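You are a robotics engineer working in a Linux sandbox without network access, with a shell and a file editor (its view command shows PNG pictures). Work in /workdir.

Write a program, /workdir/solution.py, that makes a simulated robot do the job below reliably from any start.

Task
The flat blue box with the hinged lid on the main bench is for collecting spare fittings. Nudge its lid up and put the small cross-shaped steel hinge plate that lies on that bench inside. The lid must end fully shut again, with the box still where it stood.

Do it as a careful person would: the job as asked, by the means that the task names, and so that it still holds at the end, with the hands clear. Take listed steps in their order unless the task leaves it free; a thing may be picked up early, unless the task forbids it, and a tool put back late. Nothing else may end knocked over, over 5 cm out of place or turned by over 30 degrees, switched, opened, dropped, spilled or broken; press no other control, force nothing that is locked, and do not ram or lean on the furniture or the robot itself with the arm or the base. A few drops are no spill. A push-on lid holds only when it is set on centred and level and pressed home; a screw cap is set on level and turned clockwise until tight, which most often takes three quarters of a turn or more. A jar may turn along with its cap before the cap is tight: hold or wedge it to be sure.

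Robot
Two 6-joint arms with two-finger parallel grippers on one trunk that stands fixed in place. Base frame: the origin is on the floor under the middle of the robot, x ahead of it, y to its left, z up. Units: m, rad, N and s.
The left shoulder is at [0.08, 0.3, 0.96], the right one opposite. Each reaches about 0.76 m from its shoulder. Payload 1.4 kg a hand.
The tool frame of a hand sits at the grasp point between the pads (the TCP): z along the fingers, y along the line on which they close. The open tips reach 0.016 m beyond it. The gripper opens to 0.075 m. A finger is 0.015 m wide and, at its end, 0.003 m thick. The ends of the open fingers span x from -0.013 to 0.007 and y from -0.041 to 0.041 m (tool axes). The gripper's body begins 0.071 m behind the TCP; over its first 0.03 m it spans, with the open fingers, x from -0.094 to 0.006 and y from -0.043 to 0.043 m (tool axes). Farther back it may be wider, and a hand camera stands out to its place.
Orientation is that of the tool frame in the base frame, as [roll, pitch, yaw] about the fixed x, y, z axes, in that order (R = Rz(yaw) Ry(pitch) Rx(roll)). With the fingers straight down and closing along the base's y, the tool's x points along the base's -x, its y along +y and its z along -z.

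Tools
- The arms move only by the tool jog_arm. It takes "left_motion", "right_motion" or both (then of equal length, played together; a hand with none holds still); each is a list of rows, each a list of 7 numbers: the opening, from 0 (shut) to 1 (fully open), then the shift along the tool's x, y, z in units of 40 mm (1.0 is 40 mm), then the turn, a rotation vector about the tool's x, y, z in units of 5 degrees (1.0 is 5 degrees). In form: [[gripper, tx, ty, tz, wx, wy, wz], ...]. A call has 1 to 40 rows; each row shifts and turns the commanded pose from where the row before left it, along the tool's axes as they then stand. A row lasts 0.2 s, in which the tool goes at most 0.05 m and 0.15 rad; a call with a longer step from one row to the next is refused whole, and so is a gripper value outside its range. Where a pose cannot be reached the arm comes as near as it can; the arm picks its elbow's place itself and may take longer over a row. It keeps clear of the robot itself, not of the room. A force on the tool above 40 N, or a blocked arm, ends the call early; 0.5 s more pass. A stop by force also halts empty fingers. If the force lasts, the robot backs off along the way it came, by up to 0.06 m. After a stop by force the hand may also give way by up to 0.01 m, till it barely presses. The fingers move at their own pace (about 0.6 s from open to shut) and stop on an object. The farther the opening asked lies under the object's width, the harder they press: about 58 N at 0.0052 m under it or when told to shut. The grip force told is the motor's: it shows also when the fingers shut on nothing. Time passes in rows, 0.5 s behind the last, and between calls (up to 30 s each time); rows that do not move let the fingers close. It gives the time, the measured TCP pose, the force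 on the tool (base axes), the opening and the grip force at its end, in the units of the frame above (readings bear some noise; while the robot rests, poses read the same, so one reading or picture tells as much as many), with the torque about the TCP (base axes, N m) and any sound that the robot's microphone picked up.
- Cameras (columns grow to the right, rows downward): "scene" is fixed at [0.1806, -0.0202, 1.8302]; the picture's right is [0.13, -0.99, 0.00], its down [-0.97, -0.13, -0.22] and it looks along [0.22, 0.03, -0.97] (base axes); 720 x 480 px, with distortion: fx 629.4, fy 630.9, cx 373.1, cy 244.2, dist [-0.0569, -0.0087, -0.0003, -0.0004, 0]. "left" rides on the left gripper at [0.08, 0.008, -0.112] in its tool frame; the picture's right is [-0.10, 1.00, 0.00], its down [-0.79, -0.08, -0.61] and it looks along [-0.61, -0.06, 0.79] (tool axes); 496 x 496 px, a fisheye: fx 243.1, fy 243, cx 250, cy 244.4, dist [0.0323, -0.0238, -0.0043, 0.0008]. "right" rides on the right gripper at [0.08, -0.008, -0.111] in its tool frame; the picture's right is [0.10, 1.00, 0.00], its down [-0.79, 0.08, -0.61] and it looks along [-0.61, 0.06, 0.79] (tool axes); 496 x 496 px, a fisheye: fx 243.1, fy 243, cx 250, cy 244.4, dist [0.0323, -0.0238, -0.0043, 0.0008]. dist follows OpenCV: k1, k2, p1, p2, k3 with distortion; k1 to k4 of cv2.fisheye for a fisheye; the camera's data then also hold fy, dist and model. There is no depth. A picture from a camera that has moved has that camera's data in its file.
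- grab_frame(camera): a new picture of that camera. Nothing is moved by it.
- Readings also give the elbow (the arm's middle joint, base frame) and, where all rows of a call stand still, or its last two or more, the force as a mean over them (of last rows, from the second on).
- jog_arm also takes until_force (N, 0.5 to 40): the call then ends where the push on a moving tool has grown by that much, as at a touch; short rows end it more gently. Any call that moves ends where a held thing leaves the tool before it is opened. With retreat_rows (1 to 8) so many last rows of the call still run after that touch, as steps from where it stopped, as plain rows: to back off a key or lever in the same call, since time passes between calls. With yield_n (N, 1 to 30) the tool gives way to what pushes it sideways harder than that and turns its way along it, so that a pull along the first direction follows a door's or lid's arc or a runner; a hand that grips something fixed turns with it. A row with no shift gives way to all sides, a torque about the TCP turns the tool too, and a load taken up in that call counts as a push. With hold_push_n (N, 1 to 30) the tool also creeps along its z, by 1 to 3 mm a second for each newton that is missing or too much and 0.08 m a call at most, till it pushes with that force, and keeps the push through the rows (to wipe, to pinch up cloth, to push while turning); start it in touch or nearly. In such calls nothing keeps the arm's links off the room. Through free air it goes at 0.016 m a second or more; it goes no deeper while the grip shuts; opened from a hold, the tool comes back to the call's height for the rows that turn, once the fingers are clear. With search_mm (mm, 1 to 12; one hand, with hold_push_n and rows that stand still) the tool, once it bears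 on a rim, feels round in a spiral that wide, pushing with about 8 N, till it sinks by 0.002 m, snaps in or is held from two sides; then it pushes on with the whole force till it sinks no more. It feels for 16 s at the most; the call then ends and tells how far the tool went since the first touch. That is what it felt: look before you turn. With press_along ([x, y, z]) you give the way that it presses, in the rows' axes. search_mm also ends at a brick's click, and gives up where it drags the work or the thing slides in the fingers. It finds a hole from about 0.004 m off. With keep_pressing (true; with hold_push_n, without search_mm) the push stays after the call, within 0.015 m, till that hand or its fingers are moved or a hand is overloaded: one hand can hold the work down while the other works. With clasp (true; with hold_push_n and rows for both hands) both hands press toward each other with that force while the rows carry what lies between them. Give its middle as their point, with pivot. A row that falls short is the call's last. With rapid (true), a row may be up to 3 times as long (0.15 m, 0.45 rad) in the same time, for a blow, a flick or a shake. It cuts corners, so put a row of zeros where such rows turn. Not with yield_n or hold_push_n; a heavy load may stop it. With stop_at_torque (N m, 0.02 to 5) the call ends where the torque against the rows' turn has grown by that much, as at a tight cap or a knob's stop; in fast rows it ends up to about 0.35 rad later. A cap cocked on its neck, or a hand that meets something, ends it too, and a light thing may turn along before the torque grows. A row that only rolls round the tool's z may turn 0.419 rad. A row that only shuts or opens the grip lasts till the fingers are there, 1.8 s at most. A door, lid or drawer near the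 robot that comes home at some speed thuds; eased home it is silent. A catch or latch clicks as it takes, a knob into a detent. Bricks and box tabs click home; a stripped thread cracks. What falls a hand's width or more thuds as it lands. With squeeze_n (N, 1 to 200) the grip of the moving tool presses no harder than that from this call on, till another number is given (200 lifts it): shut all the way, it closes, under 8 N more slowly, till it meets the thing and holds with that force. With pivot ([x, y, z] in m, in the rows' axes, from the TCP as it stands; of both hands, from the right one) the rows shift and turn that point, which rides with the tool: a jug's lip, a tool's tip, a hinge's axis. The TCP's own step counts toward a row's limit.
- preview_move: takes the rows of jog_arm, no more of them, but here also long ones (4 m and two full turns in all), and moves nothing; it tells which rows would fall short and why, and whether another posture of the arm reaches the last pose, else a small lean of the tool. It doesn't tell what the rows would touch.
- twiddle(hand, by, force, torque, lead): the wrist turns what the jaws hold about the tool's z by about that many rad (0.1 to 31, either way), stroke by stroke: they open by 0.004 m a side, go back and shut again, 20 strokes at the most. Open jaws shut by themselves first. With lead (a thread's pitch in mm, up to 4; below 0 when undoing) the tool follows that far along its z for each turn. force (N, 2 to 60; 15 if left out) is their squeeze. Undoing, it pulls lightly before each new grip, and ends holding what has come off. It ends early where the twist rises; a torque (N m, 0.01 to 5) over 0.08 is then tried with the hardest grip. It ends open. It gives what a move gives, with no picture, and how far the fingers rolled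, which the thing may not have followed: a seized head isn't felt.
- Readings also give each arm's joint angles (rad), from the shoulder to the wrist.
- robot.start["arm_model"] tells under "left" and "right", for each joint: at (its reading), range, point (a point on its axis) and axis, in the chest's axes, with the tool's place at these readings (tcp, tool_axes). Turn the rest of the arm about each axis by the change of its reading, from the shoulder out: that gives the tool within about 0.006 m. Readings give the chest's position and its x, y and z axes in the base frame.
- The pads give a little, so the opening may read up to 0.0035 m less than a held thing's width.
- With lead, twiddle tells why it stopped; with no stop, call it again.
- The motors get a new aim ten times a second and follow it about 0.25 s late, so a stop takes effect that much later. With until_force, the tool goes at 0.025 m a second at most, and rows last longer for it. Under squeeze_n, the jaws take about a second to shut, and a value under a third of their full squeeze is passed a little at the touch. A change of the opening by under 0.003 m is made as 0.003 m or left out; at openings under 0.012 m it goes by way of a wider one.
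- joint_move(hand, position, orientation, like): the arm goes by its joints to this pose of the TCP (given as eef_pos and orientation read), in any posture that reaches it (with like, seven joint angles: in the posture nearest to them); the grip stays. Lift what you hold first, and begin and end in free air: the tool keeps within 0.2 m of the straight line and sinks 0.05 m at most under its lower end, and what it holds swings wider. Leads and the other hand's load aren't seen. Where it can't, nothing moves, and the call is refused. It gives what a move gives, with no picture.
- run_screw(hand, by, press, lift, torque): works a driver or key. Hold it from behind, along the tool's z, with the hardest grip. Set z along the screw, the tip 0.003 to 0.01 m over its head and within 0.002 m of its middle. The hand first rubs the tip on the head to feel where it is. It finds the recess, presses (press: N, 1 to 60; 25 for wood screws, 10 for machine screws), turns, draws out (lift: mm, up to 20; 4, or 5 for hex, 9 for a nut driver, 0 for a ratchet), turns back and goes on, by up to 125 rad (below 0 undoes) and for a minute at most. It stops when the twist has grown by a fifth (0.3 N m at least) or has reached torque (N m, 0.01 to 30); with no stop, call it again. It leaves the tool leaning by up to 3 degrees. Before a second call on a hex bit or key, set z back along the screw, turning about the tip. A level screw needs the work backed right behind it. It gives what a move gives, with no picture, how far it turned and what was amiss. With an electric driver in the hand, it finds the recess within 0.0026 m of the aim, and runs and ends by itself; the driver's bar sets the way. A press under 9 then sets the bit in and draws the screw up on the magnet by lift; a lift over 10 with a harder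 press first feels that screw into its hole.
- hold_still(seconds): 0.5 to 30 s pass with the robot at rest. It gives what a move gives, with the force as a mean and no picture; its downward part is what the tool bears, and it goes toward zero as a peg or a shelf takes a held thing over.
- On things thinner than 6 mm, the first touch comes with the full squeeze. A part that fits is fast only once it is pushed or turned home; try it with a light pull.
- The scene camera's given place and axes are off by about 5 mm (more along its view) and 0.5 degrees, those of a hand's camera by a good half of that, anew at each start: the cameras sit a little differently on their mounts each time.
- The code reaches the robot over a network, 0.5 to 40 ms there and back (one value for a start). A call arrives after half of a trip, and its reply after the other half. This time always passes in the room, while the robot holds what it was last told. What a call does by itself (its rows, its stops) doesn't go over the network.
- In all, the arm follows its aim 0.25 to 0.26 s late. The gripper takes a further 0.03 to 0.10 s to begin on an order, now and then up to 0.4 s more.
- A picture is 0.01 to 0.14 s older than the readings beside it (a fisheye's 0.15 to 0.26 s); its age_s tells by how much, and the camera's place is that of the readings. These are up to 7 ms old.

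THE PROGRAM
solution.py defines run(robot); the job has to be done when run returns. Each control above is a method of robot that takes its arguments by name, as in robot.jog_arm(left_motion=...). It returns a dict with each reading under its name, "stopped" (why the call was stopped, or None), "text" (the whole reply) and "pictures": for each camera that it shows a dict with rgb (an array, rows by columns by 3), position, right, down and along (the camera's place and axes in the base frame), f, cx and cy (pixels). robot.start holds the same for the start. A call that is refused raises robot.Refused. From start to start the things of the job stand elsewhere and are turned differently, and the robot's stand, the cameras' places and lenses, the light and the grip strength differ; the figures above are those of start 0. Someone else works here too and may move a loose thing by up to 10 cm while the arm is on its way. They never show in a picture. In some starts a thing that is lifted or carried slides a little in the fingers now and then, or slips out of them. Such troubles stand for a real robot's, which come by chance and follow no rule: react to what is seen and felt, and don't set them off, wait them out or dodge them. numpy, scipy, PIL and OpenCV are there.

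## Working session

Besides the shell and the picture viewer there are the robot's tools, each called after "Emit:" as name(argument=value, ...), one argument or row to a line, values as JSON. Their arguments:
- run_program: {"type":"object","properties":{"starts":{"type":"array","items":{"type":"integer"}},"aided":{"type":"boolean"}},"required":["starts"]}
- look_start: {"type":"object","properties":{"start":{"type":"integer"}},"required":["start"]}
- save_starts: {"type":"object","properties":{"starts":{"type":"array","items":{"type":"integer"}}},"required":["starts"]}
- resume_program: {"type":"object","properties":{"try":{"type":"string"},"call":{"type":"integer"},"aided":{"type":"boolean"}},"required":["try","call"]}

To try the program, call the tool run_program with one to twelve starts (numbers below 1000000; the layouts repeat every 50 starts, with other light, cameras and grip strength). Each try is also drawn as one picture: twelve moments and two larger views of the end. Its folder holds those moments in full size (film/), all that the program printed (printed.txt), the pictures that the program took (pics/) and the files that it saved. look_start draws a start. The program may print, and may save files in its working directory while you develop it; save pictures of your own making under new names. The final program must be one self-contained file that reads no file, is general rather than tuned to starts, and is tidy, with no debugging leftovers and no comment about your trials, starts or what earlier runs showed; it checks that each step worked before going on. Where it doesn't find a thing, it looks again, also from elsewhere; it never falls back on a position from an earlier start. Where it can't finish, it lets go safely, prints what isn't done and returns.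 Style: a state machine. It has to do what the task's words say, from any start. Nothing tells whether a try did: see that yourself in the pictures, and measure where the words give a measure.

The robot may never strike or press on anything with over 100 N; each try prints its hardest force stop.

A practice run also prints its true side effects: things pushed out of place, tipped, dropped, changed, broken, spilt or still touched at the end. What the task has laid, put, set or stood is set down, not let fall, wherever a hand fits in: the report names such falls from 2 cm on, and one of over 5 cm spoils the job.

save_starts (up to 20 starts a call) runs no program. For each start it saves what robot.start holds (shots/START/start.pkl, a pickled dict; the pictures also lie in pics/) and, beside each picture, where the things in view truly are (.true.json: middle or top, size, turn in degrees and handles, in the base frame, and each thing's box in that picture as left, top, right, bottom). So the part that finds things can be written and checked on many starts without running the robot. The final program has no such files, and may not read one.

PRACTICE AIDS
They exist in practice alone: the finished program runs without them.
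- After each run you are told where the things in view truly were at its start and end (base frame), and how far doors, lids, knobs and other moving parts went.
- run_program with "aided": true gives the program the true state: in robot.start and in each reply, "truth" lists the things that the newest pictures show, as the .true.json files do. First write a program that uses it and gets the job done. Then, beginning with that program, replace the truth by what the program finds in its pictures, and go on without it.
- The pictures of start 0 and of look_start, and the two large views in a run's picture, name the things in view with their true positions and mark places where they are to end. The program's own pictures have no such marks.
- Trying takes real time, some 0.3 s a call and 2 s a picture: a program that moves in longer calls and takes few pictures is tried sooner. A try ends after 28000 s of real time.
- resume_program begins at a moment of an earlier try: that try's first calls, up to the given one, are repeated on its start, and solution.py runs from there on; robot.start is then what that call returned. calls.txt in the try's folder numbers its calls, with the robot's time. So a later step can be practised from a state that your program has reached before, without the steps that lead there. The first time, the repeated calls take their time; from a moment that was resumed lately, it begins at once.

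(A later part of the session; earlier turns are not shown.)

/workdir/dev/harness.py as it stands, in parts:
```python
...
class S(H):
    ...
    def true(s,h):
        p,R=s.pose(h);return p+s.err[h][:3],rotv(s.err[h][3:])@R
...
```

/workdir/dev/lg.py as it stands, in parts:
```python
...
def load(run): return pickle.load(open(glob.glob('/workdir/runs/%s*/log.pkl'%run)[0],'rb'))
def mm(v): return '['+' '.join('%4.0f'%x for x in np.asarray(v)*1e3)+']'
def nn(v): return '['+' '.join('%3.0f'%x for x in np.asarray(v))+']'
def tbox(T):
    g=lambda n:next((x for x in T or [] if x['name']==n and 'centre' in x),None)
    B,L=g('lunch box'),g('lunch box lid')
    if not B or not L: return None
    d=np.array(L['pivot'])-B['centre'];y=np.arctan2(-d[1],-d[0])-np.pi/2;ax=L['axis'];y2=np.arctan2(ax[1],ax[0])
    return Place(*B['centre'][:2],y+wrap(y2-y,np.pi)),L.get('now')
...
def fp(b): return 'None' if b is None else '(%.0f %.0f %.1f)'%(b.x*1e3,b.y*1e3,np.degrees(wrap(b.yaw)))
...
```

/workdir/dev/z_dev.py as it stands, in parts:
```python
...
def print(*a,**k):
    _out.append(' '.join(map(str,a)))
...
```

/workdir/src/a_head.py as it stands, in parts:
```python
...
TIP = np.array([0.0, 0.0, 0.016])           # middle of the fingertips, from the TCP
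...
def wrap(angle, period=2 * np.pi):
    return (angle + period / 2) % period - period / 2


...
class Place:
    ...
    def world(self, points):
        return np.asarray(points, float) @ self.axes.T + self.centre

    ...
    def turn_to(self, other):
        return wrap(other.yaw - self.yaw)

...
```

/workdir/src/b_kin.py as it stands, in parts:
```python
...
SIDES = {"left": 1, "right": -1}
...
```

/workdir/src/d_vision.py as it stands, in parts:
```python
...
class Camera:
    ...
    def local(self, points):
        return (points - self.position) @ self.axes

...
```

View /tmp/a.png

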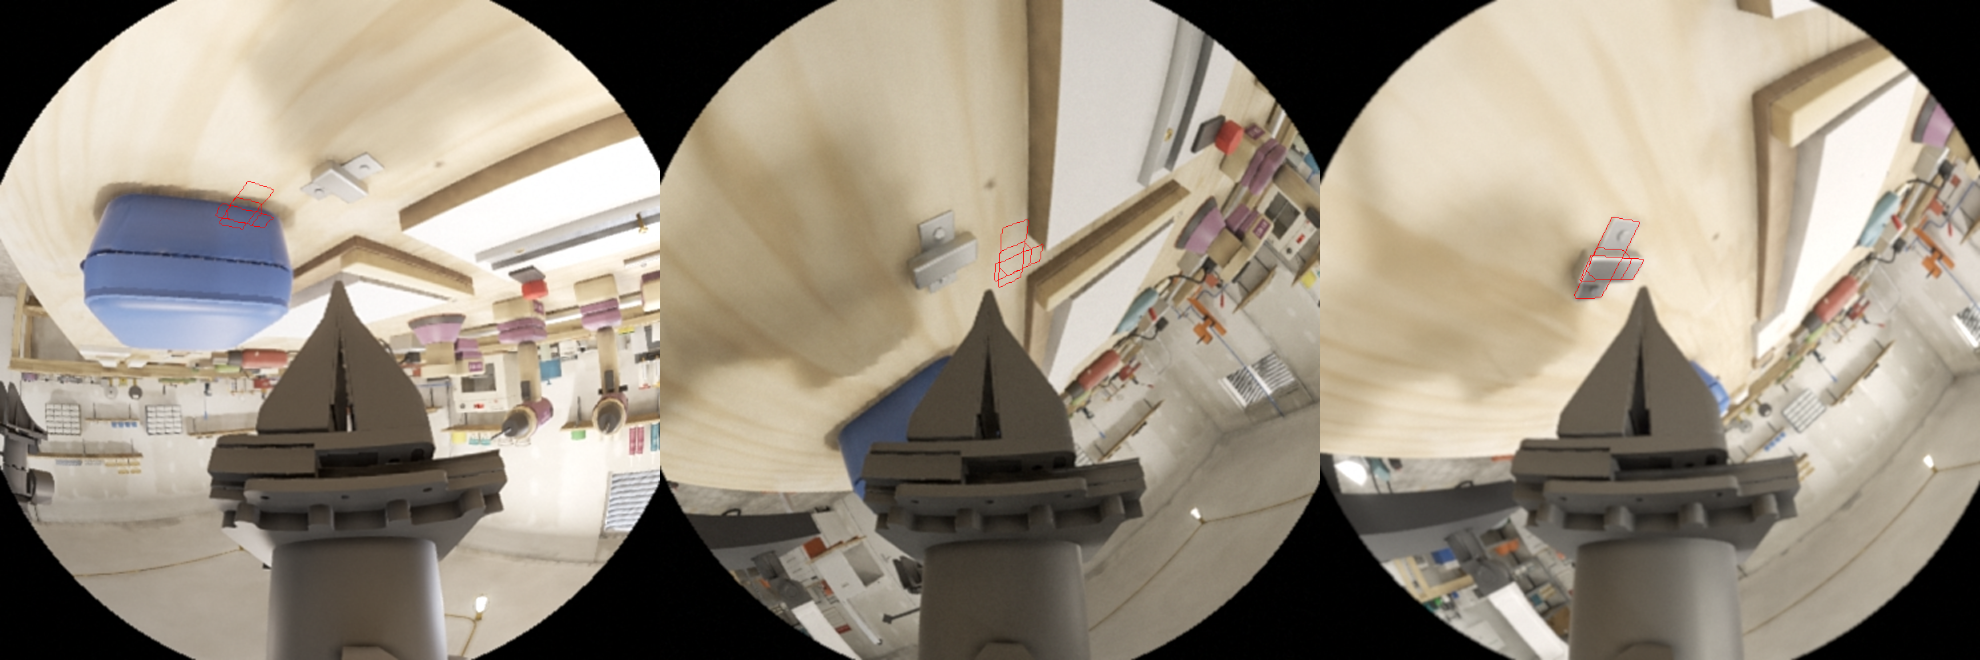

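```bash
cd /workdir; awk '/^put_plate ->/,/^lower_lid ->/' runs/066_start72/full.txt | cut -c1-170; echo;  awk '/^raise_lid ->/,/^lower_lid ->/' runs/066_start2/full.txt | cut -c1-170 | tail -42
```

```text
put_plate -> see_box #164 t196 true (522 -1 -268.3) lid 105.0 tilt 0 plate [0.508, 0.027, 0.888] t0
see_box -> see_plate seen (524 5 91.2) lid 105 votes 106 #166 t200  plate [0.508, 0.027, 0.888] t0
see_plate -> lower_lid plate (548 187 -2.0) #166 t200  plate [0.508, 0.027, 0.888] t0
  sight 168 left [4 10 -4] [ 0.1  1.6 -0.1] m123/153+0
  sight 169 right [-3 8 -2] [-2.2 -3.5  3. ] m135/163+0
  sight 171 left [3 10 -4] [0.1 1.2 0.1] m175/227+0
  sight 172 right [-4 7 -0] [-2.3 -4.   2.6] m173/220+0
     173 (522 -1 -268.3) 105.0 | [106 -80 121] p[-2 -5 -0] w75 | [-105 -81 123] p[1 -6 1] w75
     174 (522 -1 -268.3) 105.0 | [-104 -82 118] p[1 3 -1] w75
     175 (522 -1 -268.3) 105.0 | [-104 -81 116] p[0 4 0] w75
     176 (522 -1 -268.3) 105.0 | [-104 -81 117] p[1 6 -1] w75
     177 (522 -1 -268.3) 105.0 | [-104 -80 117] p[0 0 2] w75
     178 (522 -1 -268.3) 105.0 | [-104 -80 125] p[0 -0 2] w75
     179 (522 -1 -268.3) 105.0 | [78 -80 121] p[-1 -1 0] w75 | [-76 -79 125] p[1 8 -1] w75
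     180 (522 -1 -268.3) 105.0 | [-76 -81 123] p[-0 4 0] w75
     181 (522 -1 -268.3) 105.0 | [76 -72 105] p[0 9 0] w75 | [-76 -71 121] p[1 14 -2] w75
     182 (522 -1 -268.3) 105.0 | [75 -70 129] p[1 10 -1] w75
     183 (522 -1 -268.3) 103.2 | [77 -61 121] p[1 12 -2] w75 | [-78 -63 121] p[1 14 -2] w75
     184 (522 -1 -268.3) 102.1 | [-76 -59 122] p[-1 9 -1] w75
     185 (522 0 -268.3) 96.3 | [78 -50 118] p[1 7 -0] w75 | [-77 -49 125] p[-1 7 -1] w75
     186 (522 0 -268.3) 94.8 | [79 -48 120] p[1 4 2] w75 | [-77 -47 123] p[-0 4 -1] w75
     187 (521 0 -268.3) 88.2 | [79 -37 119] p[1 5 -1] w75 | [-77 -36 119] p[0 12 -2] w75
     188 (521 0 -268.3) 81.4 | [79 -26 113] p[1 7 -0] w75 | [-79 -25 115] p[-1 8 0] w75
     189 (521 0 -268.3) 76.1 | [80 -16 107] p[1 6 -1] w75 | [-80 -15 113] p[-1 7 -2] w75
     190 (521 0 -268.3) 75.7 | [-80 -15 112] p[-1 1 -1] w75
     191 (521 0 -268.3) 46.6 | [81 -7 99] p[1 8 -1] w75 | [-82 -4 93] p[-0 -5 1] w75
     192 (522 0 -268.9) 43.6 | [-83 -7 93] p[-1 -2 0] w75
     193 (522 0 -268.9) 37.9 | [82 1 91] p[-0 5 -2] w75 | [-83 1 88] p[-2 5 -2] w75
     194 (522 0 -268.9) 30.1 | [83 9 79] p[1 4 0] w75 | [-85 7 79] p[-0 5 -1] w75
     195 (522 0 -268.9) 30.6 | [84 8 80] p[1 5 1] w75
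     196 (522 0 -268.9) 25.7 | [85 12 72] p[1 -4 1] w75 | [-86 12 70] p[-0 -0 -0] w75
     197 (522 0 -268.9) 25.6 | [86 12 72] p[-0 2 0] w75
     198 (522 0 -268.9) 21.8 | [90 15 67] p[0 1 -1] w75 | [-89 14 64] p[-0 2 -1] w75
     199 (522 0 -268.9) 19.6 | [91 16 63] p[1 -0 -1] w75 | [-90 16 63] p[-0 5 -0] w75
     200 (522 1 -268.9) 14.7 | [98 16 57] p[1 -2 -2] w75 | [-97 16 60] p[-1 -0 -2] w75
     201 (522 1 -269.4) 12.4 | [97 17 54] p[-0 -2 -0] w75 | [-97 17 56] p[-1 -3 -0] w75
     202 (522 1 -269.4) 10.2 | [100 17 51] p[0 0 -1] w75 | [-101 17 51] p[-1 -4 -2] w75
     203 (522 6 -270.0) 10.2 | [106 17 51] p[0 -2 -1] w75 | [-110 16 50] p[-1 -2 -2] w75
     204 (521 10 -270.0) 9.9 | [111 17 51] p[1 -3 -2] w75
lower_lid -> see_box #206 t236 true (517 51 -270.6) lid 9.9 tilt 0 plate [0.503, 0.079, 0.888] t0

raise_lid -> see_box #284 t394 true (504 8 -268.9) lid 105.0 tilt 0 plate [0.631, 0.097, 0.884] t0
see_box -> see_plate seen (492 9 90.8) lid 105 votes 543 #286 t399  plate [0.631, 0.097, 0.884] t0
  sight 290 left [-8 14 -5] [-1.4  1.6 -0.7] m170/199+0
  sight 294 right [-14 -13 -5] [2.7 0.6 0.4] m155/190+0
see_plate -> lower_lid plate (620 99 79.0) #296 t420  plate [0.631, 0.097, 0.884] t0
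  sight 298 left [-11 8 -1] [-0.5  1.2  0.1] m152/171+0
  sight 299 right [-12 -2 2] [ 0.7 -0.2 -0.9] m146/188+0
  sight 305 left [-10 5 -1] [-0.7  0.7 -0.1] m203/252+0
  sight 306 right [-12 -1 1] [ 0.6 -0.3 -0.9] m212/267+0
     307 (504 8 -268.9) 105.0 | [105 -82 121] p[0 -7 1] w75 | [-106 -80 121] p[1 8 0] w75
     308 (504 8 -268.9) 105.0 | [76 -83 123] p[-1 4 -3] w75 | [-76 -79 124] p[0 9 -2] w75
     309 (504 8 -268.9) 105.0 | [75 -82 117] p[-0 2 -1] w75
     310 (504 8 -268.9) 105.0 | [75 -71 112] p[0 12 -2] w75 | [-76 -70 125] p[1 7 -2] w75
     311 (504 8 -268.9) 105.0 | [75 -69 124] p[-1 0 1] w75
     312 (504 8 -268.9) 103.1 | [77 -60 124] p[-1 0 -0] w75 | [-77 -60 124] p[-0 10 -1] w75
     313 (503 8 -268.9) 97.7 | [77 -51 125] p[1 6 -2] w75 | [-80 -52 123] p[-2 11 -3] w75
     314 (503 8 -268.9) 96.2 | [78 -48 124] p[1 4 -0] w75 | [-77 -49 123] p[-1 6 -1] w75
     315 (503 8 -268.9) 89.2 | [78 -37 116] p[1 6 -1] w75 | [-78 -36 119] p[-1 8 -1] w75
     316 (503 8 -268.9) 81.0 | [80 -23 107] p[-1 6 -1] w75 | [-79 -23 113] p[-0 6 -0] w75
     317 (503 8 -268.9) 80.8 | [80 -23 108] p[0 0 3] w75 | [-78 -24 113] p[-0 7 0] w75
     318 (503 8 -268.9) 77.4 | [80 -17 113] p[-0 8 0] w75 | [-81 -19 109] p[0 -1 1] w75
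     319 (503 8 -268.9) 76.3 | [82 -16 110] p[1 -5 2] w75 | [-81 -17 109] p[-1 7 -1] w75
     320 (503 8 -268.9) 63.3 | [83 -8 96] p[1 6 -2] w75 | [-82 -7 99] p[-1 3 -0] w75
     321 (503 8 -268.9) 43.7 | [82 -7 99] p[-0 8 1] w75
     322 (503 8 -268.9) 36.4 | [84 1 89] p[0 7 -0] w75 | [-83 2 89] p[-0 5 -1] w75
     323 (503 8 -268.9) 30.0 | [85 7 79] p[0 3 -1] w75 | [-84 9 80] p[-1 4 -1] w75
     324 (503 8 -268.9) 23.2 | [86 11 68] p[1 5 -1] w75 | [-86 14 69] p[-0 6 -0] w75
     325 (503 8 -268.9) 18.6 | [91 14 63] p[-0 1 -1] w75 | [-90 16 63] p[-1 5 -1] w75
     326 (503 8 -268.9) 15.1 | [96 14 60] p[0 1 -1] w75 | [-96 17 59] p[-0 5 -1] w75
     327 (503 8 -268.9) 14.1 | [98 15 58] p[1 1 -1] w75 | [-96 17 58] p[-1 0 -1] w75
     328 (504 7 -268.3) 8.3 | [101 18 51] p[0 0 -2] w75 | [-103 17 51] p[-1 1 -1] w75
     329 (504 7 -268.3) 2.7 | [110 17 49] p[1 -3 -1] w75 | [-110 15 49] p[-1 1 -2] w75
lower_lid -> see_box #331 t452 true (504 7 -268.3) lid 2.6 tilt 0 plate [0.631, 0.097, 0.884] t0
```

```bash
cd /workdir; python3 dev/lg.py 066_start2 62 141 | grep -v grab | cut -c1-118
```

```text
62 jog_ |*[ 473   59  121] t42 F[ -2   0  -2] |*[ 506  -55  106] t49 F[  4   1   1] 24 (492 4 -29.4) -0.0 [ 631   97  
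65 jog_ |*[ 476   57  100] t43 F[ -1  -0  -3] |*[ 508  -53   83] t50 F[ -4  -0  -2] 3 (492 4 -29.4) -0.0 [ 631   97   
66 jog_ |*[ 475   58   89] t42 F[  6  -3   2] |*[ 509  -54   84] t50 F[ -2  -1  -0] 1 (492 4 -29.4) -0.0 [ 631   97   
67 jog_ | [ 475   58   89] t42 F[  2  -1   0] |*[ 508  -54   83] t50 F[  6   1   3] 1 (492 4 -29.4) -0.0 [ 631   97   
68 jog_ | [ 475   58   89] t42 F[  2  -1   0] |*[ 509  -54   86] t50 F[  1   0   2] 1 (492 4 -29.4) -0.0 [ 631   97   
69 jog_ |*[ 472   59   79] t42 F[  2  -1 -16] |*[ 512  -55   75] t50 F[  1  -0 -10] 5 (492 4 -29.4) -0.0 [ 631   97   
70 jog_ |*[ 471   57   79] t43 F[ -2  -3 -12] |*[ 533  -45   75] t51 F[  5   2  -8] 2 (492 4 -29.4) -0.0 [ 631   97   
71 jog_ |*[ 450   29   80] t45 F[ -5  -2 -12] |*[ 547  -28   75] t51 F[  8   2  -6] 4 (482 -17 -19.9) -0.0 [ 631   97 
72 jog_ |*[ 442   23   79] t45 F[ -4  -3 -10] |*[ 548  -28   75] t51 F[  2   0  -8] 1 (478 -22 -16.3) -0.0 [ 631   97 
73 jog_ |*[ 441   23   80] t45 F[ -6  -2 -12] |*[ 548  -28   75] t51 F[  3   0  -9] 1 (478 -22 -16.3) -0.0 [ 631   97 
74 jog_ |*[ 433   16   80] t46 F[ -5  -0 -10] |*[ 548  -29   76] t51 F[ -0  -0 -10] 1 (474 -24 -14.5) -0.0 [ 631   97 
75 jog_ |*[ 431   16   80] t45 F[ -4   3 -10] |*[ 548  -29   76] t51 F[ -6  -2 -10] 1 (474 -24 -14.5) -0.0 [ 631   97 
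76 jog_ |*[ 433   17   79] t45 F[ -1   1 -10] |*[ 547  -29   76] t52 F[ -3  -2 -10] 1 (474 -24 -14.5) -0.0 [ 631   97 
77 jog_ |*[ 435   17   79] t43 F[  6  -3 -12] |*[ 550  -27   75] t51 F[  5   1  -8] 2 (474 -24 -14.5) -0.0 [ 631   97 
78 jog_ |*[ 436   16   82] t43 F[  6  -4   2] |*[ 551  -25   86] t51 F[ 10   4   3] 3 (474 -25 -14.5) -0.0 [ 631   97 
79 jog_ |*[ 434   17  109] t42 F[  4  -3   2] |*[ 549  -26  119] t51 F[  9   2   3] 3 (474 -25 -14.5) -0.0 [ 631   97 
80 jog_ | [ 434   17  109] t42 F[  3  -2   2] |*[ 551  -27  110] t50 F[  5   1  -1] 1 (474 -25 -14.5) -0.0 [ 631   97 
81 jog_ |*[ 308  471  118] t15 F[ -1  -0   1] |*[ 309 -478  120] t14 F[ -3   2  -1] 23 None None [ 631   97    4] 
83 jog_ |*[ 527    2  112] t51 F[  5  -2   2] |*[ 424  -57  117] t40 F[  1   2   0] 24 (474 -25 -14.5) -0.0 [ 631   97
86 jog_ |*[ 529    1   90] t51 F[ -1   1  -3] |*[ 425  -57   90] t39 F[  4   1  -0] 3 (474 -25 -14.5) -0.0 [ 631   97 
87 jog_ |*[ 531    5   90] t51 F[  4  -1   1] |*[ 423  -55   86] t40 F[ -5  -2  -3] 1 (474 -25 -14.5) -0.0 [ 631   97 
88 jog_ |*[ 535    0   79] t53 F[ -0   1 -11] |*[ 420  -57   75] t39 F[  2   2 -15] 5 (474 -25 -14.5) -0.0 [ 631   97 
89 jog_ |*[ 496   58   32] t45 F[  2  -2  -2] |*[ 436  -57   75] t39 F[  8   2 -14] 4 (488 -20 -13.3) -0.0 [ 631   97 
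90 jog_ |*[ 492   67   19] t43 F[ -2  -0  -2] |*[ 492  -55   74] t40 F[  7   1 -11] 5 (532 -6 0.6) -0.0 [ 631   97    
91 jog_ |*[ 491   65   17] t42 F[  7  -3  -0] |*[ 493  -56   75] t40 F[  1  -2 -13] 1 (533 -7 0.6) -0.0 [ 631   97    
92 jog_ |*[ 498   61   15] t42 F[  7  -5  -0] |*[ 498  -60   75] t41 F[ -1  -2 -13] 1 (539 -11 0.0) -0.0 [ 631   97   
93 jog_ |*[ 498   60   14] t42 F[  6  -3   1] |*[ 498  -60   75] t42 F[ -4  -3 -12] 1 (539 -12 -0.6) -0.0 [ 631   97  
94 jog_ |*[ 499   60   14] t42 F[  6  -4  -2] |*[ 497  -61   74] t43 F[ -3  -3 -11] 1 (539 -12 -0.6) -0.0 [ 631   97  
95 jog_ |*[ 499   58   14] t42 F[  6  -3   0] |*[ 496  -63   74] t43 F[ -4  -2 -10] 1 (539 -14 -0.6) -0.0 [ 631   97  
96 jog_ |*[ 471   78   10] t41 F[ -5   1  -0] |*[ 496  -59   74] t41 F[  5   4 -10] 4 (539 -14 -0.6) -0.0 [ 631   97  
97 jog_ |*[ 469   79    7] t51 F[ -4   2  -1] |*[ 497  -58   77] t40 F[  3   2  -0] 7 (539 -14 -0.6) -0.0 [ 631   97  
98 jog_ |*[ 468   78   34] t51 F[ -5  -0   2] |*[ 496  -58  107] t40 F[  6   2   2] 3 (539 -14 -0.6) -0.0 [ 631   97  
99 jog_ |*[ 470   79   45] t51 F[  0   0   2] | [ 496  -58  107] t40 F[  5   2   2] 1 (539 -14 -0.6) -0.0 [ 631   97  
100 jog_ |*[ 307  469  122] t15 F[ -1   0   3] |*[ 310 -477  115] t14 F[ -4   2  -2] 22 None None [ 631   97    4] 
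102 jog_ |*[ 463   31  124] t32 F[  9  -6   5] |*[ 605  -63  103] t39 F[  5   2   2] 26 (539 -14 -0.6) -0.0 [ 631   97
105 jog_ |*[ 465   26   99] t32 F[ -3   2  -3] |*[ 613  -59   78] t39 F[ -8  -3  -3] 3 (539 -14 -0.6) -0.0 [ 631   97 
106 jog_ |*[ 462   26   91] t31 F[  6  -5   4] |*[ 611  -60   81] t39 F[ -4  -1   0] 1 (539 -14 -0.6) -0.0 [ 631   97 
107 jog_ | [ 462   26   91] t31 F[  3  -1   1] |*[ 612  -59   89] t40 F[ -1  -1   1] 1 (539 -14 -0.6) -0.0 [ 631   97 
108 jog_ | [ 462   26   91] t31 F[  3  -2  -0] |*[ 612  -60   90] t40 F[-10  -3  -2] 1 (539 -14 -0.6) -0.0 [ 631   97 
109 jog_ |*[ 458   29   78] t30 F[ -1   1 -15] |*[ 607  -62   74] t39 F[  4   2  -9] 5 (539 -14 -0.6) -0.0 [ 631   97 
110 jog_ |*[ 455   28   78] t34 F[ -6   1 -11] |*[ 605  -60   75] t42 F[ -7  -1 -10] 2 (539 -14 -0.6) -0.0 [ 631   97 
111 jog_ |*[ 418   36   79] t34 F[ -6   2 -11] |*[ 569  -49   75] t42 F[ -8   0  -8] 4 (503 -5 0.0) -0.0 [ 631   97   
112 jog_ |*[ 412   38   79] t34 F[ -5   3  -9] |*[ 563  -48   75] t42 F[ -9  -0 -11] 1 (497 -4 0.0) -0.0 [ 631   97   
113 jog_ |*[ 412   38   79] t34 F[ -4   2 -10] |*[ 562  -48   74] t42 F[ -3   2  -6] 1 (497 -4 0.0) -0.0 [ 631   97   
114 jog_ |*[ 412   38   79] t34 F[ -4   1 -10] |*[ 562  -48   75] t43 F[ -7   0  -8] 1 (497 -4 0.0) -0.0 [ 631   97   
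115 jog_ |*[ 412   39   78] t34 F[ -4   2 -10] |*[ 562  -48   75] t43 F[ -8  -0  -9] 1 (497 -3 0.0) -0.0 [ 631   97   
116 jog_ |*[ 414   39   78] t32 F[  5  -3 -10] |*[ 564  -50   74] t40 F[  6   3  -5] 3 (496 -3 0.0) -0.0 [ 631   97   
117 jog_ |*[ 413   40   81] t32 F[  5  -4   2] |*[ 564  -51   78] t41 F[ -2  -1   1] 3 (496 -3 0.0) -0.0 [ 631   97   
118 jog_ |*[ 412   40  113] t31 F[  5  -3   3] |*[ 564  -50  125] t42 F[  6   3   3] 3 (496 -3 0.0) -0.0 [ 631   97   
119 jog_ | [ 412   40  113] t31 F[  4  -3   3] |*[ 563  -49  107] t39 F[  8   3   4] 1 (496 -3 0.0) -0.0 [ 631   97   
120 jog_ |*[ 304  471  120] t14 F[ -5  -2  -2] |*[ 304 -478  120] t14 F[ -3   2  -2] 23 None None [ 631   97    4] 
122 jog_ |*[ 536   36  115] t50 F[  6  -1   2] |*[ 447  -49  108] t38 F[  7   5   4] 24 (496 -3 0.0) -0.0 [ 631   97  
125 jog_ |*[ 539   36   86] t50 F[ -8   3  -2] |*[ 454  -44   88] t39 F[ -3  -2  -3] 3 (496 -3 0.0) -0.0 [ 631   97   
126 jog_ |*[ 540   39   87] t51 F[ -5   2  -2] | [ 453  -44   86] t39 F[ -1  -1  -1] 1 (496 -3 0.0) -0.0 [ 631   97   
127 jog_ |*[ 541   39   87] t51 F[ -4   2  -0] | [ 453  -44   86] t39 F[ -1  -0  -2] 1 (496 -3 0.0) -0.0 [ 631   97   
128 jog_ |*[ 540   40   87] t51 F[  2  -0   2] | [ 453  -44   86] t39 F[ -0  -0  -1] 1 (496 -3 0.0) -0.0 [ 631   97   
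129 jog_ |*[ 542   39   93] t52 F[ -6   2  -1] | [ 453  -44   86] t39 F[ -1  -0  -3] 1 (496 -3 0.0) -0.0 [ 631   97   
130 jog_ |*[ 542   40   79] t51 F[ -0   1  -9] |*[ 450  -47   75] t39 F[  0   1 -15] 5 (496 -3 0.0) -0.0 [ 631   97   
131 jog_ |*[ 521   49   79] t52 F[ -5   3 -10] |*[ 452  -49   74] t39 F[  8   2 -14] 3 (496 -3 0.0) -0.0 [ 631   97   
132 jog_ |*[ 464   75   40] t45 F[  2  -0  -2] |*[ 497  -53   74] t40 F[  6   1 -13] 4 (532 1 9.7) -0.0 [ 631   97    
133 jog_ |*[ 477   70   27] t43 F[  9  -2   2] |*[ 497  -53   74] t41 F[  4  -2 -13] 2 (532 1 9.7) -0.0 [ 631   97    
134 jog_ |*[ 486   62   27] t43 F[  6  -2   2] |*[ 502  -58   75] t41 F[  0  -4 -13] 2 (537 -3 10.4) -0.0 [ 631   97  
135 jog_ |*[ 487   61   27] t43 F[  6  -2  -0] |*[ 503  -59   75] t42 F[ -2  -4 -12] 1 (538 -4 10.4) -0.0 [ 631   97  
136 jog_ |*[ 488   61   26] t43 F[  5  -3   0] |*[ 503  -60   74] t43 F[ -1  -3 -11] 1 (539 -5 9.8) -0.0 [ 631   97   
137 jog_ |*[ 488   59   27] t43 F[  6  -3   0] |*[ 502  -61   74] t43 F[ -4  -6 -10] 1 (539 -7 9.7) -0.0 [ 631   97   
138 jog_ |*[ 463   78   24] t42 F[ -5   3  -1] |*[ 502  -57   74] t41 F[  7   3 -10] 3 (539 -7 9.7) -0.0 [ 631   97   
139 jog_ |*[ 466   78   28] t51 F[ -4   1   1] |*[ 502  -56   77] t40 F[ -1   1  -2] 6 (539 -7 9.7) -0.0 [ 631   97   
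140 jog_ |*[ 463   78   60] t51 F[ -0  -0   2] |*[ 501  -58  107] t40 F[  5   3   3] 3 (539 -7 9.7) -0.0 [ 631   97   
```

```bash
cd /workdir; cat > dev/sl.py <<'E'
import sys;sys.path.insert(0,'/workdir/dev')
from lg import *
for d in sorted(sum([glob.glob('/workdir/runs/%s*'%p) for p in sys.argv[1:]],[])):
    try: L=pickle.load(open(d+'/log.pkl','rb'))
    except Exception as e: continue
    print('==',d[14:]);seg=[]
    def st(o):
        T=[];t=[];F=[]
        for h in SIDES:
            R=Rotation.from_euler('xyz',o[h+'_orientation']).as_matrix();T.append(np.array(o[h+'_eef_pos'])+R@TIP);t.append(np.degrees(np.arccos(-R[2,2])));F.append(-o[h+'_ft_force'][2])
        return np.array(T),t,F,tbox(o.get('truth'))
    for i,(n,k,o) in enumerate(L):
        on=False
        if n=='jog_arm' and 'left_motion' in k and 'right_motion' in k and o['left_gripper_width']<.01:
            s=st(o);on=s[3] is not None and (abs(s[0][:,2]-.956)<.012).all() and max(s[2])<-4
        if on: seg.append((i,s))
        elif seg:
            if len(seg)>1:
                a,b=seg[0][1],seg[-1][1];B0,B1=a[3][0],b[3][0]
                ang=lambda T:np.arctan2(*(T[0]-T[1])[1::-1])
                mid=a[0].mean(0);carried=B1.world(B0.local(mid))-mid
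                print('%3d r%3.0f tilt %s F %s  turn %5.1f -> %5.1f  shift %s -> %s  at %s slip %s %s'%(seg[0][0],np.linalg.norm(a[0][0]-a[0][1])*500,nn(a[1]),nn(np.mean([s[2] for _,s in seg],0)),np.degrees(wrap(ang(b[0])-ang(a[0]))),np.degrees(B0.turn_to(B1)),mm((b[0].mean(0)-mid)[:2]),mm(carried[:2]),fp(B0),*['%.0f'%(1e3*np.linalg.norm((B1.local(b[0][j])-B0.local(a[0][j]))[:2])) for j in (0,1)]))
            seg=[]
E
python3 dev/sl.py 04 05 06 2>&1 | cut -c1-150
```

```text
== 040_start138
== 041_start138
== 041_start38
== 042_start138
== 043_start138
== 044_start138
== 045_start38
== 045_start88
== 046_start38
== 047_start38
== 048_start38
== 049_start38
== 050_start38
== 051_start38
== 052_start38
== 053_start38
== 054_start22
== 055_start22
== 056_start122
== 056_start172
== 056_start222
== 056_start272
== 056_start322
== 056_start372
== 056_start422
== 056_start72
== 057_start16
 11 r 86 tilt [ 31  41] F [ -9 -11]  turn   2.6 ->   2.6  shift [  -7   33] -> [  -6   32]  at (559 -52 152.7) slip 2 2
 28 r 87 tilt [ 41  41] F [-12  -8]  turn -66.6 -> -61.0  shift [   1    2] -> [  -4   -2]  at (548 -19 154.5) slip 12 9
 47 r 85 tilt [ 41  41] F [ -7 -11]  turn  61.4 ->  56.5  shift [   6   12] -> [   4   16]  at (543 -24 92.9) slip 9 8
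 66 r 85 tilt [ 32  41] F [-13  -9]  turn   4.0 ->   3.8  shift [  25  -45] -> [  25  -44]  at (542 -4 148.8) slip 2 1
== 058_start72
== 059_start72
== 060_start72
 19 r 86 tilt [ 31  38] F [-11 -10]  turn  10.7 ->   9.8  shift [   2   58] -> [   4   58]  at (536 -60 83.1) slip 3 1
== 061_start72
== 062_start72
== 063_start72
 32 r 86 tilt [ 31  39] F [ -9 -11]  turn   9.7 ->   9.2  shift [   3   57] -> [   4   58]  at (536 -60 83.1) slip 3 1
114 r 89 tilt [ 39  28] F [ -9  -8]  turn -15.2 -> -15.1  shift [ -29  -22] -> [ -29  -23]  at (564 14 103.3) slip 1 1
293 r 74 tilt [ 32  39] F [ -7  -6]  turn   0.4 ->   0.0  shift [  -1   -1] -> [   1    1]  at (568 25 106.3) slip 3 4
310 r 90 tilt [ 41  30] F [-11  -9]  turn  -1.9 ->  -1.8  shift [ -34  -33] -> [ -33  -33]  at (569 26 106.3) slip 1 2
327 r 89 tilt [ 22  40] F [-11 -10]  turn -23.5 -> -21.9  shift [   1   -4] -> [  -1   -5]  at (538 -7 105.0) slip 5 1
345 r 88 tilt [ 31  39] F [-12  -9]  turn  -1.8 ->  -1.1  shift [   8  -51] -> [   9  -50]  at (537 -14 83.1) slip 0 2
362 r 87 tilt [ 32  29] F [ -9 -11]  turn   2.7 ->   2.3  shift [  -7    6] -> [  -6    7]  at (546 -64 82.0) slip 2 2
== 064_start72
 28 r 88 tilt [ 31  29] F [ -9  -9]  turn   8.4 ->   8.1  shift [ -17   58] -> [ -16   58]  at (536 -60 83.1) slip 2 1
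127 r 88 tilt [ 28  37] F [ -9  -8]  turn   0.2 ->   0.0  shift [ -39  -11] -> [ -39  -11]  at (558 2 68.8) slip 1 1
145 r 89 tilt [ 28  27] F [-11 -14]  turn  12.4 ->  10.8  shift [   0    0] -> [   4    3]  at (519 -10 68.8) slip 8 2
159 r 89 tilt [ 23  30] F [-10 -11]  turn   8.2 ->   8.1  shift [  -2   -1] -> [  -1   -2]  at (523 -5 83.1) slip 1 1
181 r 86 tilt [ 23  40] F [-10 -10]  turn   0.6 ->   1.1  shift [ -11   29] -> [ -12   29]  at (530 -33 91.1) slip 1 1
281 r 89 tilt [ 40  26] F [-10  -9]  turn   1.7 ->   0.7  shift [ -32    8] -> [ -32    9]  at (550 -12 108.6) slip 1 2
314 r 89 tilt [ 30  29] F [-16 -10]  turn -19.0 -> -17.6  shift [   1   -1] -> [   1   -2]  at (520 -3 109.3) slip 2 3
364 r 73 tilt [ 24  39] F [ -6  -8]  turn   0.4 ->   0.0  shift [  -0   -1] -> [   0    0]  at (526 -9 87.1) slip 1 1
382 r 87 tilt [ 31  40] F [-14  -9]  turn  -6.5 ->  -5.8  shift [  18  -53] -> [  18  -54]  at (527 -9 87.1) slip 2 0
402 r 86 tilt [ 31  29] F [ -9 -12]  turn   2.7 ->   2.3  shift [  -3    2] -> [  -2    3]  at (545 -63 81.4) slip 2 1
420 r 87 tilt [ 31  29] F [-11  -9]  turn  -2.8 ->  -2.3  shift [  -4   -2] -> [  -3   -3]  at (543 -59 83.7) slip 2 1
== 065_start72
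 28 r 85 tilt [ 31  29] F [-10 -10]  turn  10.7 ->   9.8  shift [ -18   58] -> [ -16   59]  at (536 -60 83.1) slip 4 1
== 066_start2
 30 r 88 tilt [ 31  39] F [-11 -13]  turn   0.3 ->   0.0  shift [  -2    2] -> [   0    0]  at (583 -60 -80.2) slip 2 3
 51 r 85 tilt [ 31  30] F [-10 -12]  turn  60.3 ->  56.6  shift [ -21    6] -> [ -22   12]  at (516 -8 -86.0) slip 10 6
 69 r 60 tilt [ 42  50] F [-11  -9]  turn  50.0 ->  14.9  shift [   0   -7] -> [ -17  -28]  at (492 4 -29.4) slip 9 64
109 r 87 tilt [ 30  39] F [-11  -8]  turn   0.4 ->   0.6  shift [ -44   11] -> [ -43   11]  at (539 -14 -0.6) slip 1 1
130 r 63 tilt [ 51  39] F [-10 -15]  turn  11.5 ->   0.0  shift [ -10    3] -> [   0    0]  at (496 -3 0.0) slip 23 3
157 r 87 tilt [ 39  28] F [-10 -11]  turn   0.8 ->   0.7  shift [ -44    8] -> [ -44    9]  at (539 -7 9.7) slip 1 1
175 r 89 tilt [ 31  28] F [ -9 -12]  turn  43.4 ->  41.1  shift [   2    2] -> [   0    6]  at (496 2 10.4) slip 6 6
194 r 89 tilt [ 30  29] F [-10 -11]  turn  40.6 ->  38.5  shift [   8   -8] -> [   8   -5]  at (494 9 51.5) slip 6 4
339 r 72 tilt [ 30  30] F [-10  -8]  turn  -0.8 ->   0.0  shift [  -1   -0] -> [   0    0]  at (504 7 91.7) slip 1 2
356 r 89 tilt [ 31  29] F [-10  -9]  turn -59.2 -> -56.3  shift [  -6  -11] -> [ -10  -16]  at (504 7 91.1) slip 8 9
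375 r 61 tilt [ 52  40] F [-10 -11]  turn -40.8 -> -14.4  shift [   2   10] -> [ -18   28]  at (494 -15 34.8) slip 54 1
393 r 90 tilt [ 31  28] F [-10 -12]  turn -23.1 -> -21.6  shift [  14   -6] -> [  13   -8]  at (477 13 20.4) slip 2 5
413 r 88 tilt [ 22  39] F [-12  -9]  turn -38.3 -> -35.7  shift [   6   -8] -> [   4  -11]  at (491 4 -1.1) slip 7 5
429 r 87 tilt [ 31  30] F [-13  -9]  turn -46.0 -> -43.4  shift [   3    6] -> [  -0    3]  at (495 -9 -36.9) slip 7 5
449 r 88 tilt [ 32  39] F [-13 -11]  turn   3.9 ->   4.7  shift [  92  -49] -> [  92  -49]  at (497 -10 -80.8) slip 1 1
486 r 85 tilt [ 54  28] F [-10 -11]  turn   0.7 ->  -0.6  shift [  -5    1] -> [  -0   -0]  at (590 -59 -75.5) slip 7 3
== 066_start30
207 r 89 tilt [ 18  44] F [ -9 -10]  turn -27.2 -> -24.5  shift [   2   14] -> [   3   11]  at (520 -25 165.5) slip 5 7
211 r 88 tilt [ 17  47] F [-11  -7]  turn   1.3 ->   0.0  shift [   0   -2] -> [   0   -0]  at (517 -7 126.9) slip 3 3
314 r 84 tilt [ 28  32] F [-11  -9]  turn -39.4 -> -36.6  shift [   3    5] -> [   5    0]  at (516 -7 126.1) slip 4 9
== 066_start72
 18 r 89 tilt [ 31  29] F [ -9 -10]  turn  11.3 ->  10.3  shift [ -14   60] -> [  -7   54]  at (536 -60 83.1) slip 14 6
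 37 r 89 tilt [ 23  29] F [ -9  -8]  turn  10.0 ->   9.8  shift [ -18   10] -> [ -17   11]  at (535 -14 81.4) slip 2 2
222 r 89 tilt [ 29  37] F [-11  -9]  turn  -8.5 ->  -8.1  shift [  25 -140] -> [  26 -140]  at (517 79 90.6) slip 1 1
242 r 86 tilt [ 31  29] F [-11 -10]  turn   0.1 ->   0.0  shift [  -0   -1] -> [   0    0]  at (544 -61 82.5) slip 1 2
264 r 88 tilt [ 31  28] F [-11 -13]  turn  -0.4 ->   0.0  shift [   0   -0] -> [  -1    0]  at (544 -61 82.5) slip 2 2
283 r 86 tilt [ 31  29] F [-10 -10]  turn   0.5 ->   0.6  shift [  -2    1] -> [  -3    1]  at (544 -61 82.5) slip 1 1
== 066_start9
 59 r 87 tilt [ 38  52] F [-13 -10]  turn  -5.2 ->   0.0  shift [ -12    4] -> [   0    0]  at (610 -32 -89.4) slip 2 23
135 r 88 tilt [ 51  31] F [-10 -10]  turn   5.9 -> -14.9  shift [ -56   18] -> [ -24    2]  at (595 -27 -80.3) slip 67 5
151 r 90 tilt [ 28  31] F [ -9 -10]  turn   0.6 ->   0.5  shift [ -34   30] -> [ -33   31]  at (549 -31 -109.9) slip 2 1
169 r 90 tilt [ 38  31] F [-12  -9]  turn -53.7 -> -52.0  shift [   6   -1] -> [   5   -7]  at (516 0 -109.3) slip 6 8
189 r 48 tilt [ 51  62] F [-10 -11]  turn -69.2 ->   0.0  shift [  -8    7] -> [   0    0]  at (519 -10 -161.9) slip 48 60
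205 r 48 tilt [ 51  61] F [-10 -11]  turn -68.3 ->   0.0  shift [  -7    7] -> [   0    0]  at (519 -11 -161.9) slip 49 58
219 r 48 tilt [ 51  61] F [-10 -10]  turn -67.4 ->   0.0  shift [  -5    9] -> [   0    0]  at (519 -10 -161.9) slip 50 55
238 r 49 tilt [ 51  60] F [-10 -10]  turn -66.9 ->   0.0  shift [  -5    7] -> [   0    0]  at (519 -10 -161.9) slip 51 56
253 r 48 tilt [ 52  62] F [-10 -11]  turn -71.3 ->   0.0  shift [  -7    9] -> [   0    0]  at (519 -10 -161.9) slip 50 59
271 r 89 tilt [ 37  30] F [ -7 -13]  turn  38.0 ->  35.9  shift [   2    9] -> [  -2   15]  at (519 -10 -161.9) slip 6 9
289 r 91 tilt [ 28  31] F [ -9 -12]  turn  37.2 ->  36.8  shift [   2  -12] -> [  -1   -9]  at (519 10 -125.6) slip 5 4
309 r 87 tilt [ 39  53] F [-14  -9]  turn  -4.7 -> -16.9  shift [ 100  -43] -> [  82  -51]  at (518 5 -88.9) slip 2 38
348 r 88 tilt [ 39  42] F [ -9 -10]  turn   0.8 ->   0.7  shift [ -84   45] -> [ -84   44]  at (599 -47 -107.5) slip 0 3
367 r 85 tilt [ 39  52] F [-14  -9]  turn   3.8 ->  -7.4  shift [  48  -18] -> [  32  -18]  at (514 -3 -106.8) slip 2 33
388 r 88 tilt [ 38  41] F [ -8  -9]  turn   0.6 ->   0.5  shift [ -73   37] -> [ -72   37]  at (588 -36 -113.5) slip 2 2
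405 r 90 tilt [ 27  31] F [-10 -11]  turn  27.0 ->  26.4  shift [   9   -3] -> [   7   -0]  at (515 1 -113.0) slip 4 3
427 r 90 tilt [ 39  53] F [-13  -9]  turn  -7.5 -> -15.0  shift [  93  -42] -> [  81  -48]  at (523 4 -86.6) slip 2 25
450 r 88 tilt [ 38  53] F [-10  -8]  turn   9.6 ->  -0.6  shift [  11    8] -> [  -1   -1]  at (603 -42 -101.5) slip 2 30
469 r 88 tilt [ 39  53] F [-13  -9]  turn   9.5 ->  -0.6  shift [  11    8] -> [  -1   -0]  at (601 -42 -102.1) slip 2 30
488 r 86 tilt [ 39  52] F [ -9  -8]  turn  13.5 ->   0.0  shift [  15    9] -> [  -2    1]  at (599 -43 -103.3) slip 1 39
```

```bash
cd /workdir; cat dev/s1.py | head -30; python3 - <<'E'
import json,glob,numpy as np
R=[]
for n in range(50):
    f=glob.glob('/workdir/shots/%d/pics/*scene*.true.json'%n)[0]
    T=json.load(open(f));T=T if isinstance(T,list) else T.get('things',T)
    g=lambda s:next(x for x in T if x['name']==s and 'centre' in x)
    p,b=g('hinge plate')['centre'],g('lunch box')['centre']
    d=min(np.hypot(p[0]-.06,p[1]-s*.3)-.02 for s in(1,-1))
    R.append((d,n,p[:2],b[:2]))
for r in sorted(R)[::-1][:14]: print('%.3f'%r[0],r[1:])
print(sorted([(round(r[3][0],2),round(r[3][1],2),r[1]) for r in R])[::-1])
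print(sorted([(round(r[2][0],2),round(r[2][1],2),r[1]) for r in R])[::-1])
E
```

```text
import pickle,json,time,sys
for f in('a_head','b_kin','c_box','d_vision'): exec(open(f'/workdir/src/{f}.py').read())
np.set_printoptions(precision=3,suppress=True,linewidth=200)
def truebox(things):
    B=[x for x in things if x['name']=='lunch box' and 'centre' in x][0];L=[x for x in things if x['name']=='lunch box lid'][0]
    ax=np.array(L['axis']);yaw=np.arctan2(ax[1],ax[0]);d=np.array(L['handles'][0])-L['pivot']
    if abs(L['now'])<20: yaw=np.arctan2(d[1],d[0])-np.pi/2
    return Place(*B['centre'][:2],yaw)
def load(s):
    d=pickle.load(open(f'/workdir/shots/{s}/start.pkl','rb'));T=json.load(open(f'/workdir/shots/{s}/pics/000_scene.true.json'))['things']
    cam=Camera(d['pictures']['scene'])
    for h,sd in SIDES.items(): cam.hide_balls(*arm_balls(sd,np.delete(d[h+"_joint angles"],2),.075))
    return d,T,cam
if __name__=='__main__':
  out=[]
  for s in range(50):
    d,T,cam=load(s);tb=truebox(T);P=[x for x in T if x['name']=='hinge plate'][0]
    t0=time.time();f=find_shut_box(cam);t1=time.time()
    if f is None: print(s,'NO BOX');continue
    b=f.place();p,sc=find_plate(cam);t2=time.time();e,th=survey_bench(cam,b)
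    print(s,'box %.0f %.0f yaw %.1f m %d/%d tab %.0f'%((b.x-tb.x)*1e3,(b.y-tb.y)*1e3,np.degrees(tb.turn_to(b)),f.matches,len(f.edge_rays),f.tab_votes()),'| plate %.0f %.0f yaw %.0f sc %.2f'%((p.x-P['centre'][0])*1e3,(p.y-P['centre'][1])*1e3,np.degrees(wrap(p.yaw-np.radians(P['yaw']),np.pi)),sc),'| edge %.3f'%e,'t %.1f %.1f'%(t1-t0,t2-t1))
    if s<12:
        pl=PlanView(cam,BENCH,BENCH_LOW,BENCH_HIGH,.003);im=pl.rgb[...,::-1].copy();im[~pl.seen]//=2
        ij=((th[:,:2]-pl.low)/.003).round().astype(int);im[ij[:,0],ij[:,1]]=(0,0,255);im[int(round((e-.25)/.003))]=(0,255,0);out.append(im[::-1,::-1])
  cv2.imwrite('/workdir/dev/m0.png',np.vstack([np.hstack(out[i:i+3]) for i in range(0,12,3)]))
0.625 (30, [0.637, 0.011], [0.527, -0.262])
0.619 (17, [0.662, 0.085], [0.533, -0.053])
0.586 (15, [0.591, -0.007], [0.523, -0.235])
0.586 (2, [0.631, 0.097], [0.583, -0.06])
0.577 (3, [0.645, 0.182], [0.535, -0.026])
0.555 (27, [0.633, 0.252], [0.498, 0.038])
0.547 (44, [0.627, 0.294], [0.533, 0.009])
0.539 (48, [0.545, 0.022], [0.465, -0.11])
0.535 (22, [0.598, 0.165], [0.536, -0.06])
0.532 (9, [0.594, 0.16], [0.61, -0.032])
0.529 (33, [0.601, 0.394], [0.638, -0.001])
0.526 (28, [0.532, 0.026], [0.436, -0.163])
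0.518 (23, [0.598, 0.279], [0.393, -0.054])
0.517 (7, [0.597, 0.305], [0.535, -0.075])
[(0.65, 0.06, 34), (0.64, -0.0, 33), (0.62, -0.05, 14), (0.62, -0.07, 26), (0.61, -0.03, 9), (0.58, -0.06, 2), (0.58, -0.15, 49), (0.57, -0.09, 37), (0.57, -0.09, 10), (0.57, -0.14, 39), (0.56, -0.02, 35), (0.56, -0.05, 16), (0.54, -0.03, 3), (0.54, -0.06, 22), (0.54, -0.07, 7), (0.54, -0.15, 1), (0.53, 0.03, 32), (0.53, 0.01, 44), (0.53, -0.01, 47), (0.53, -0.05, 17), (0.53, -0.05, 11), (0.53, -0.06, 8), (0.53, -0.08, 31), (0.53, -0.14, 25), (0.53, -0.26, 30), (0.52, 0.01, 21), (0.52, -0.1, 41), (0.52, -0.23, 15), (0.51, -0.21, 45), (0.5, 0.04, 27), (0.5, -0.15, 29), (0.49, 0.01, 40), (0.49, -0.08, 18), (0.49, -0.09, 36), (0.49, -0.14, 42), (0.49, -0.15, 0), (0.49, -0.2, 43), (0.48, 0.03, 38), (0.48, -0.05, 46), (0.48, -0.06, 5), (0.48, -0.16, 19), (0.47, -0.04, 6), (0.47, -0.11, 48), (0.47, -0.14, 13), (0.45, -0.05, 4), (0.45, -0.12, 24), (0.44, -0.16, 28), (0.44, -0.25, 12), (0.43, -0.08, 20), (0.39, -0.05, 23)]
[(0.66, 0.09, 17), (0.65, 0.18, 3), (0.64, 0.01, 30), (0.63, 0.29, 44), (0.63, 0.25, 27), (0.63, 0.1, 2), (0.6, 0.39, 33), (0.6, 0.3, 7), (0.6, 0.28, 23), (0.6, 0.17, 22), (0.59, 0.25, 10), (0.59, 0.16, 9), (0.59, -0.01, 15), (0.57, 0.19, 35), (0.57, 0.13, 18), (0.55, 0.28, 39), (0.55, 0.23, 5), (0.55, 0.02, 48), (0.54, 0.19, 40), (0.54, 0.17, 47), (0.53, 0.24, 6), (0.53, 0.11, 37), (0.53, 0.03, 28), (0.52, 0.13, 41), (0.51, 0.27, 38), (0.51, 0.21, 19), (0.51, 0.14, 42), (0.51, 0.12, 21), (0.51, 0.07, 34), (0.5, 0.15, 26), (0.5, 0.07, 13), (0.5, 0.06, 25), (0.49, 0.21, 29), (0.48, 0.21, 16), (0.48, 0.19, 1), (0.48, 0.03, 49), (0.47, 0.29, 24), (0.47, 0.18, 43), (0.47, 0.11, 11), (0.47, -0.08, 45), (0.46, 0.39, 20), (0.45, 0.07, 31), (0.44, 0.27, 32), (0.44, 0.16, 46), (0.44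, 0.12, 8), (0.44, 0.1, 14), (0.43, 0.22, 36), (0.43, 0.17, 4), (0.42, 0.14, 12), (0.42, 0.07, 0)]
```

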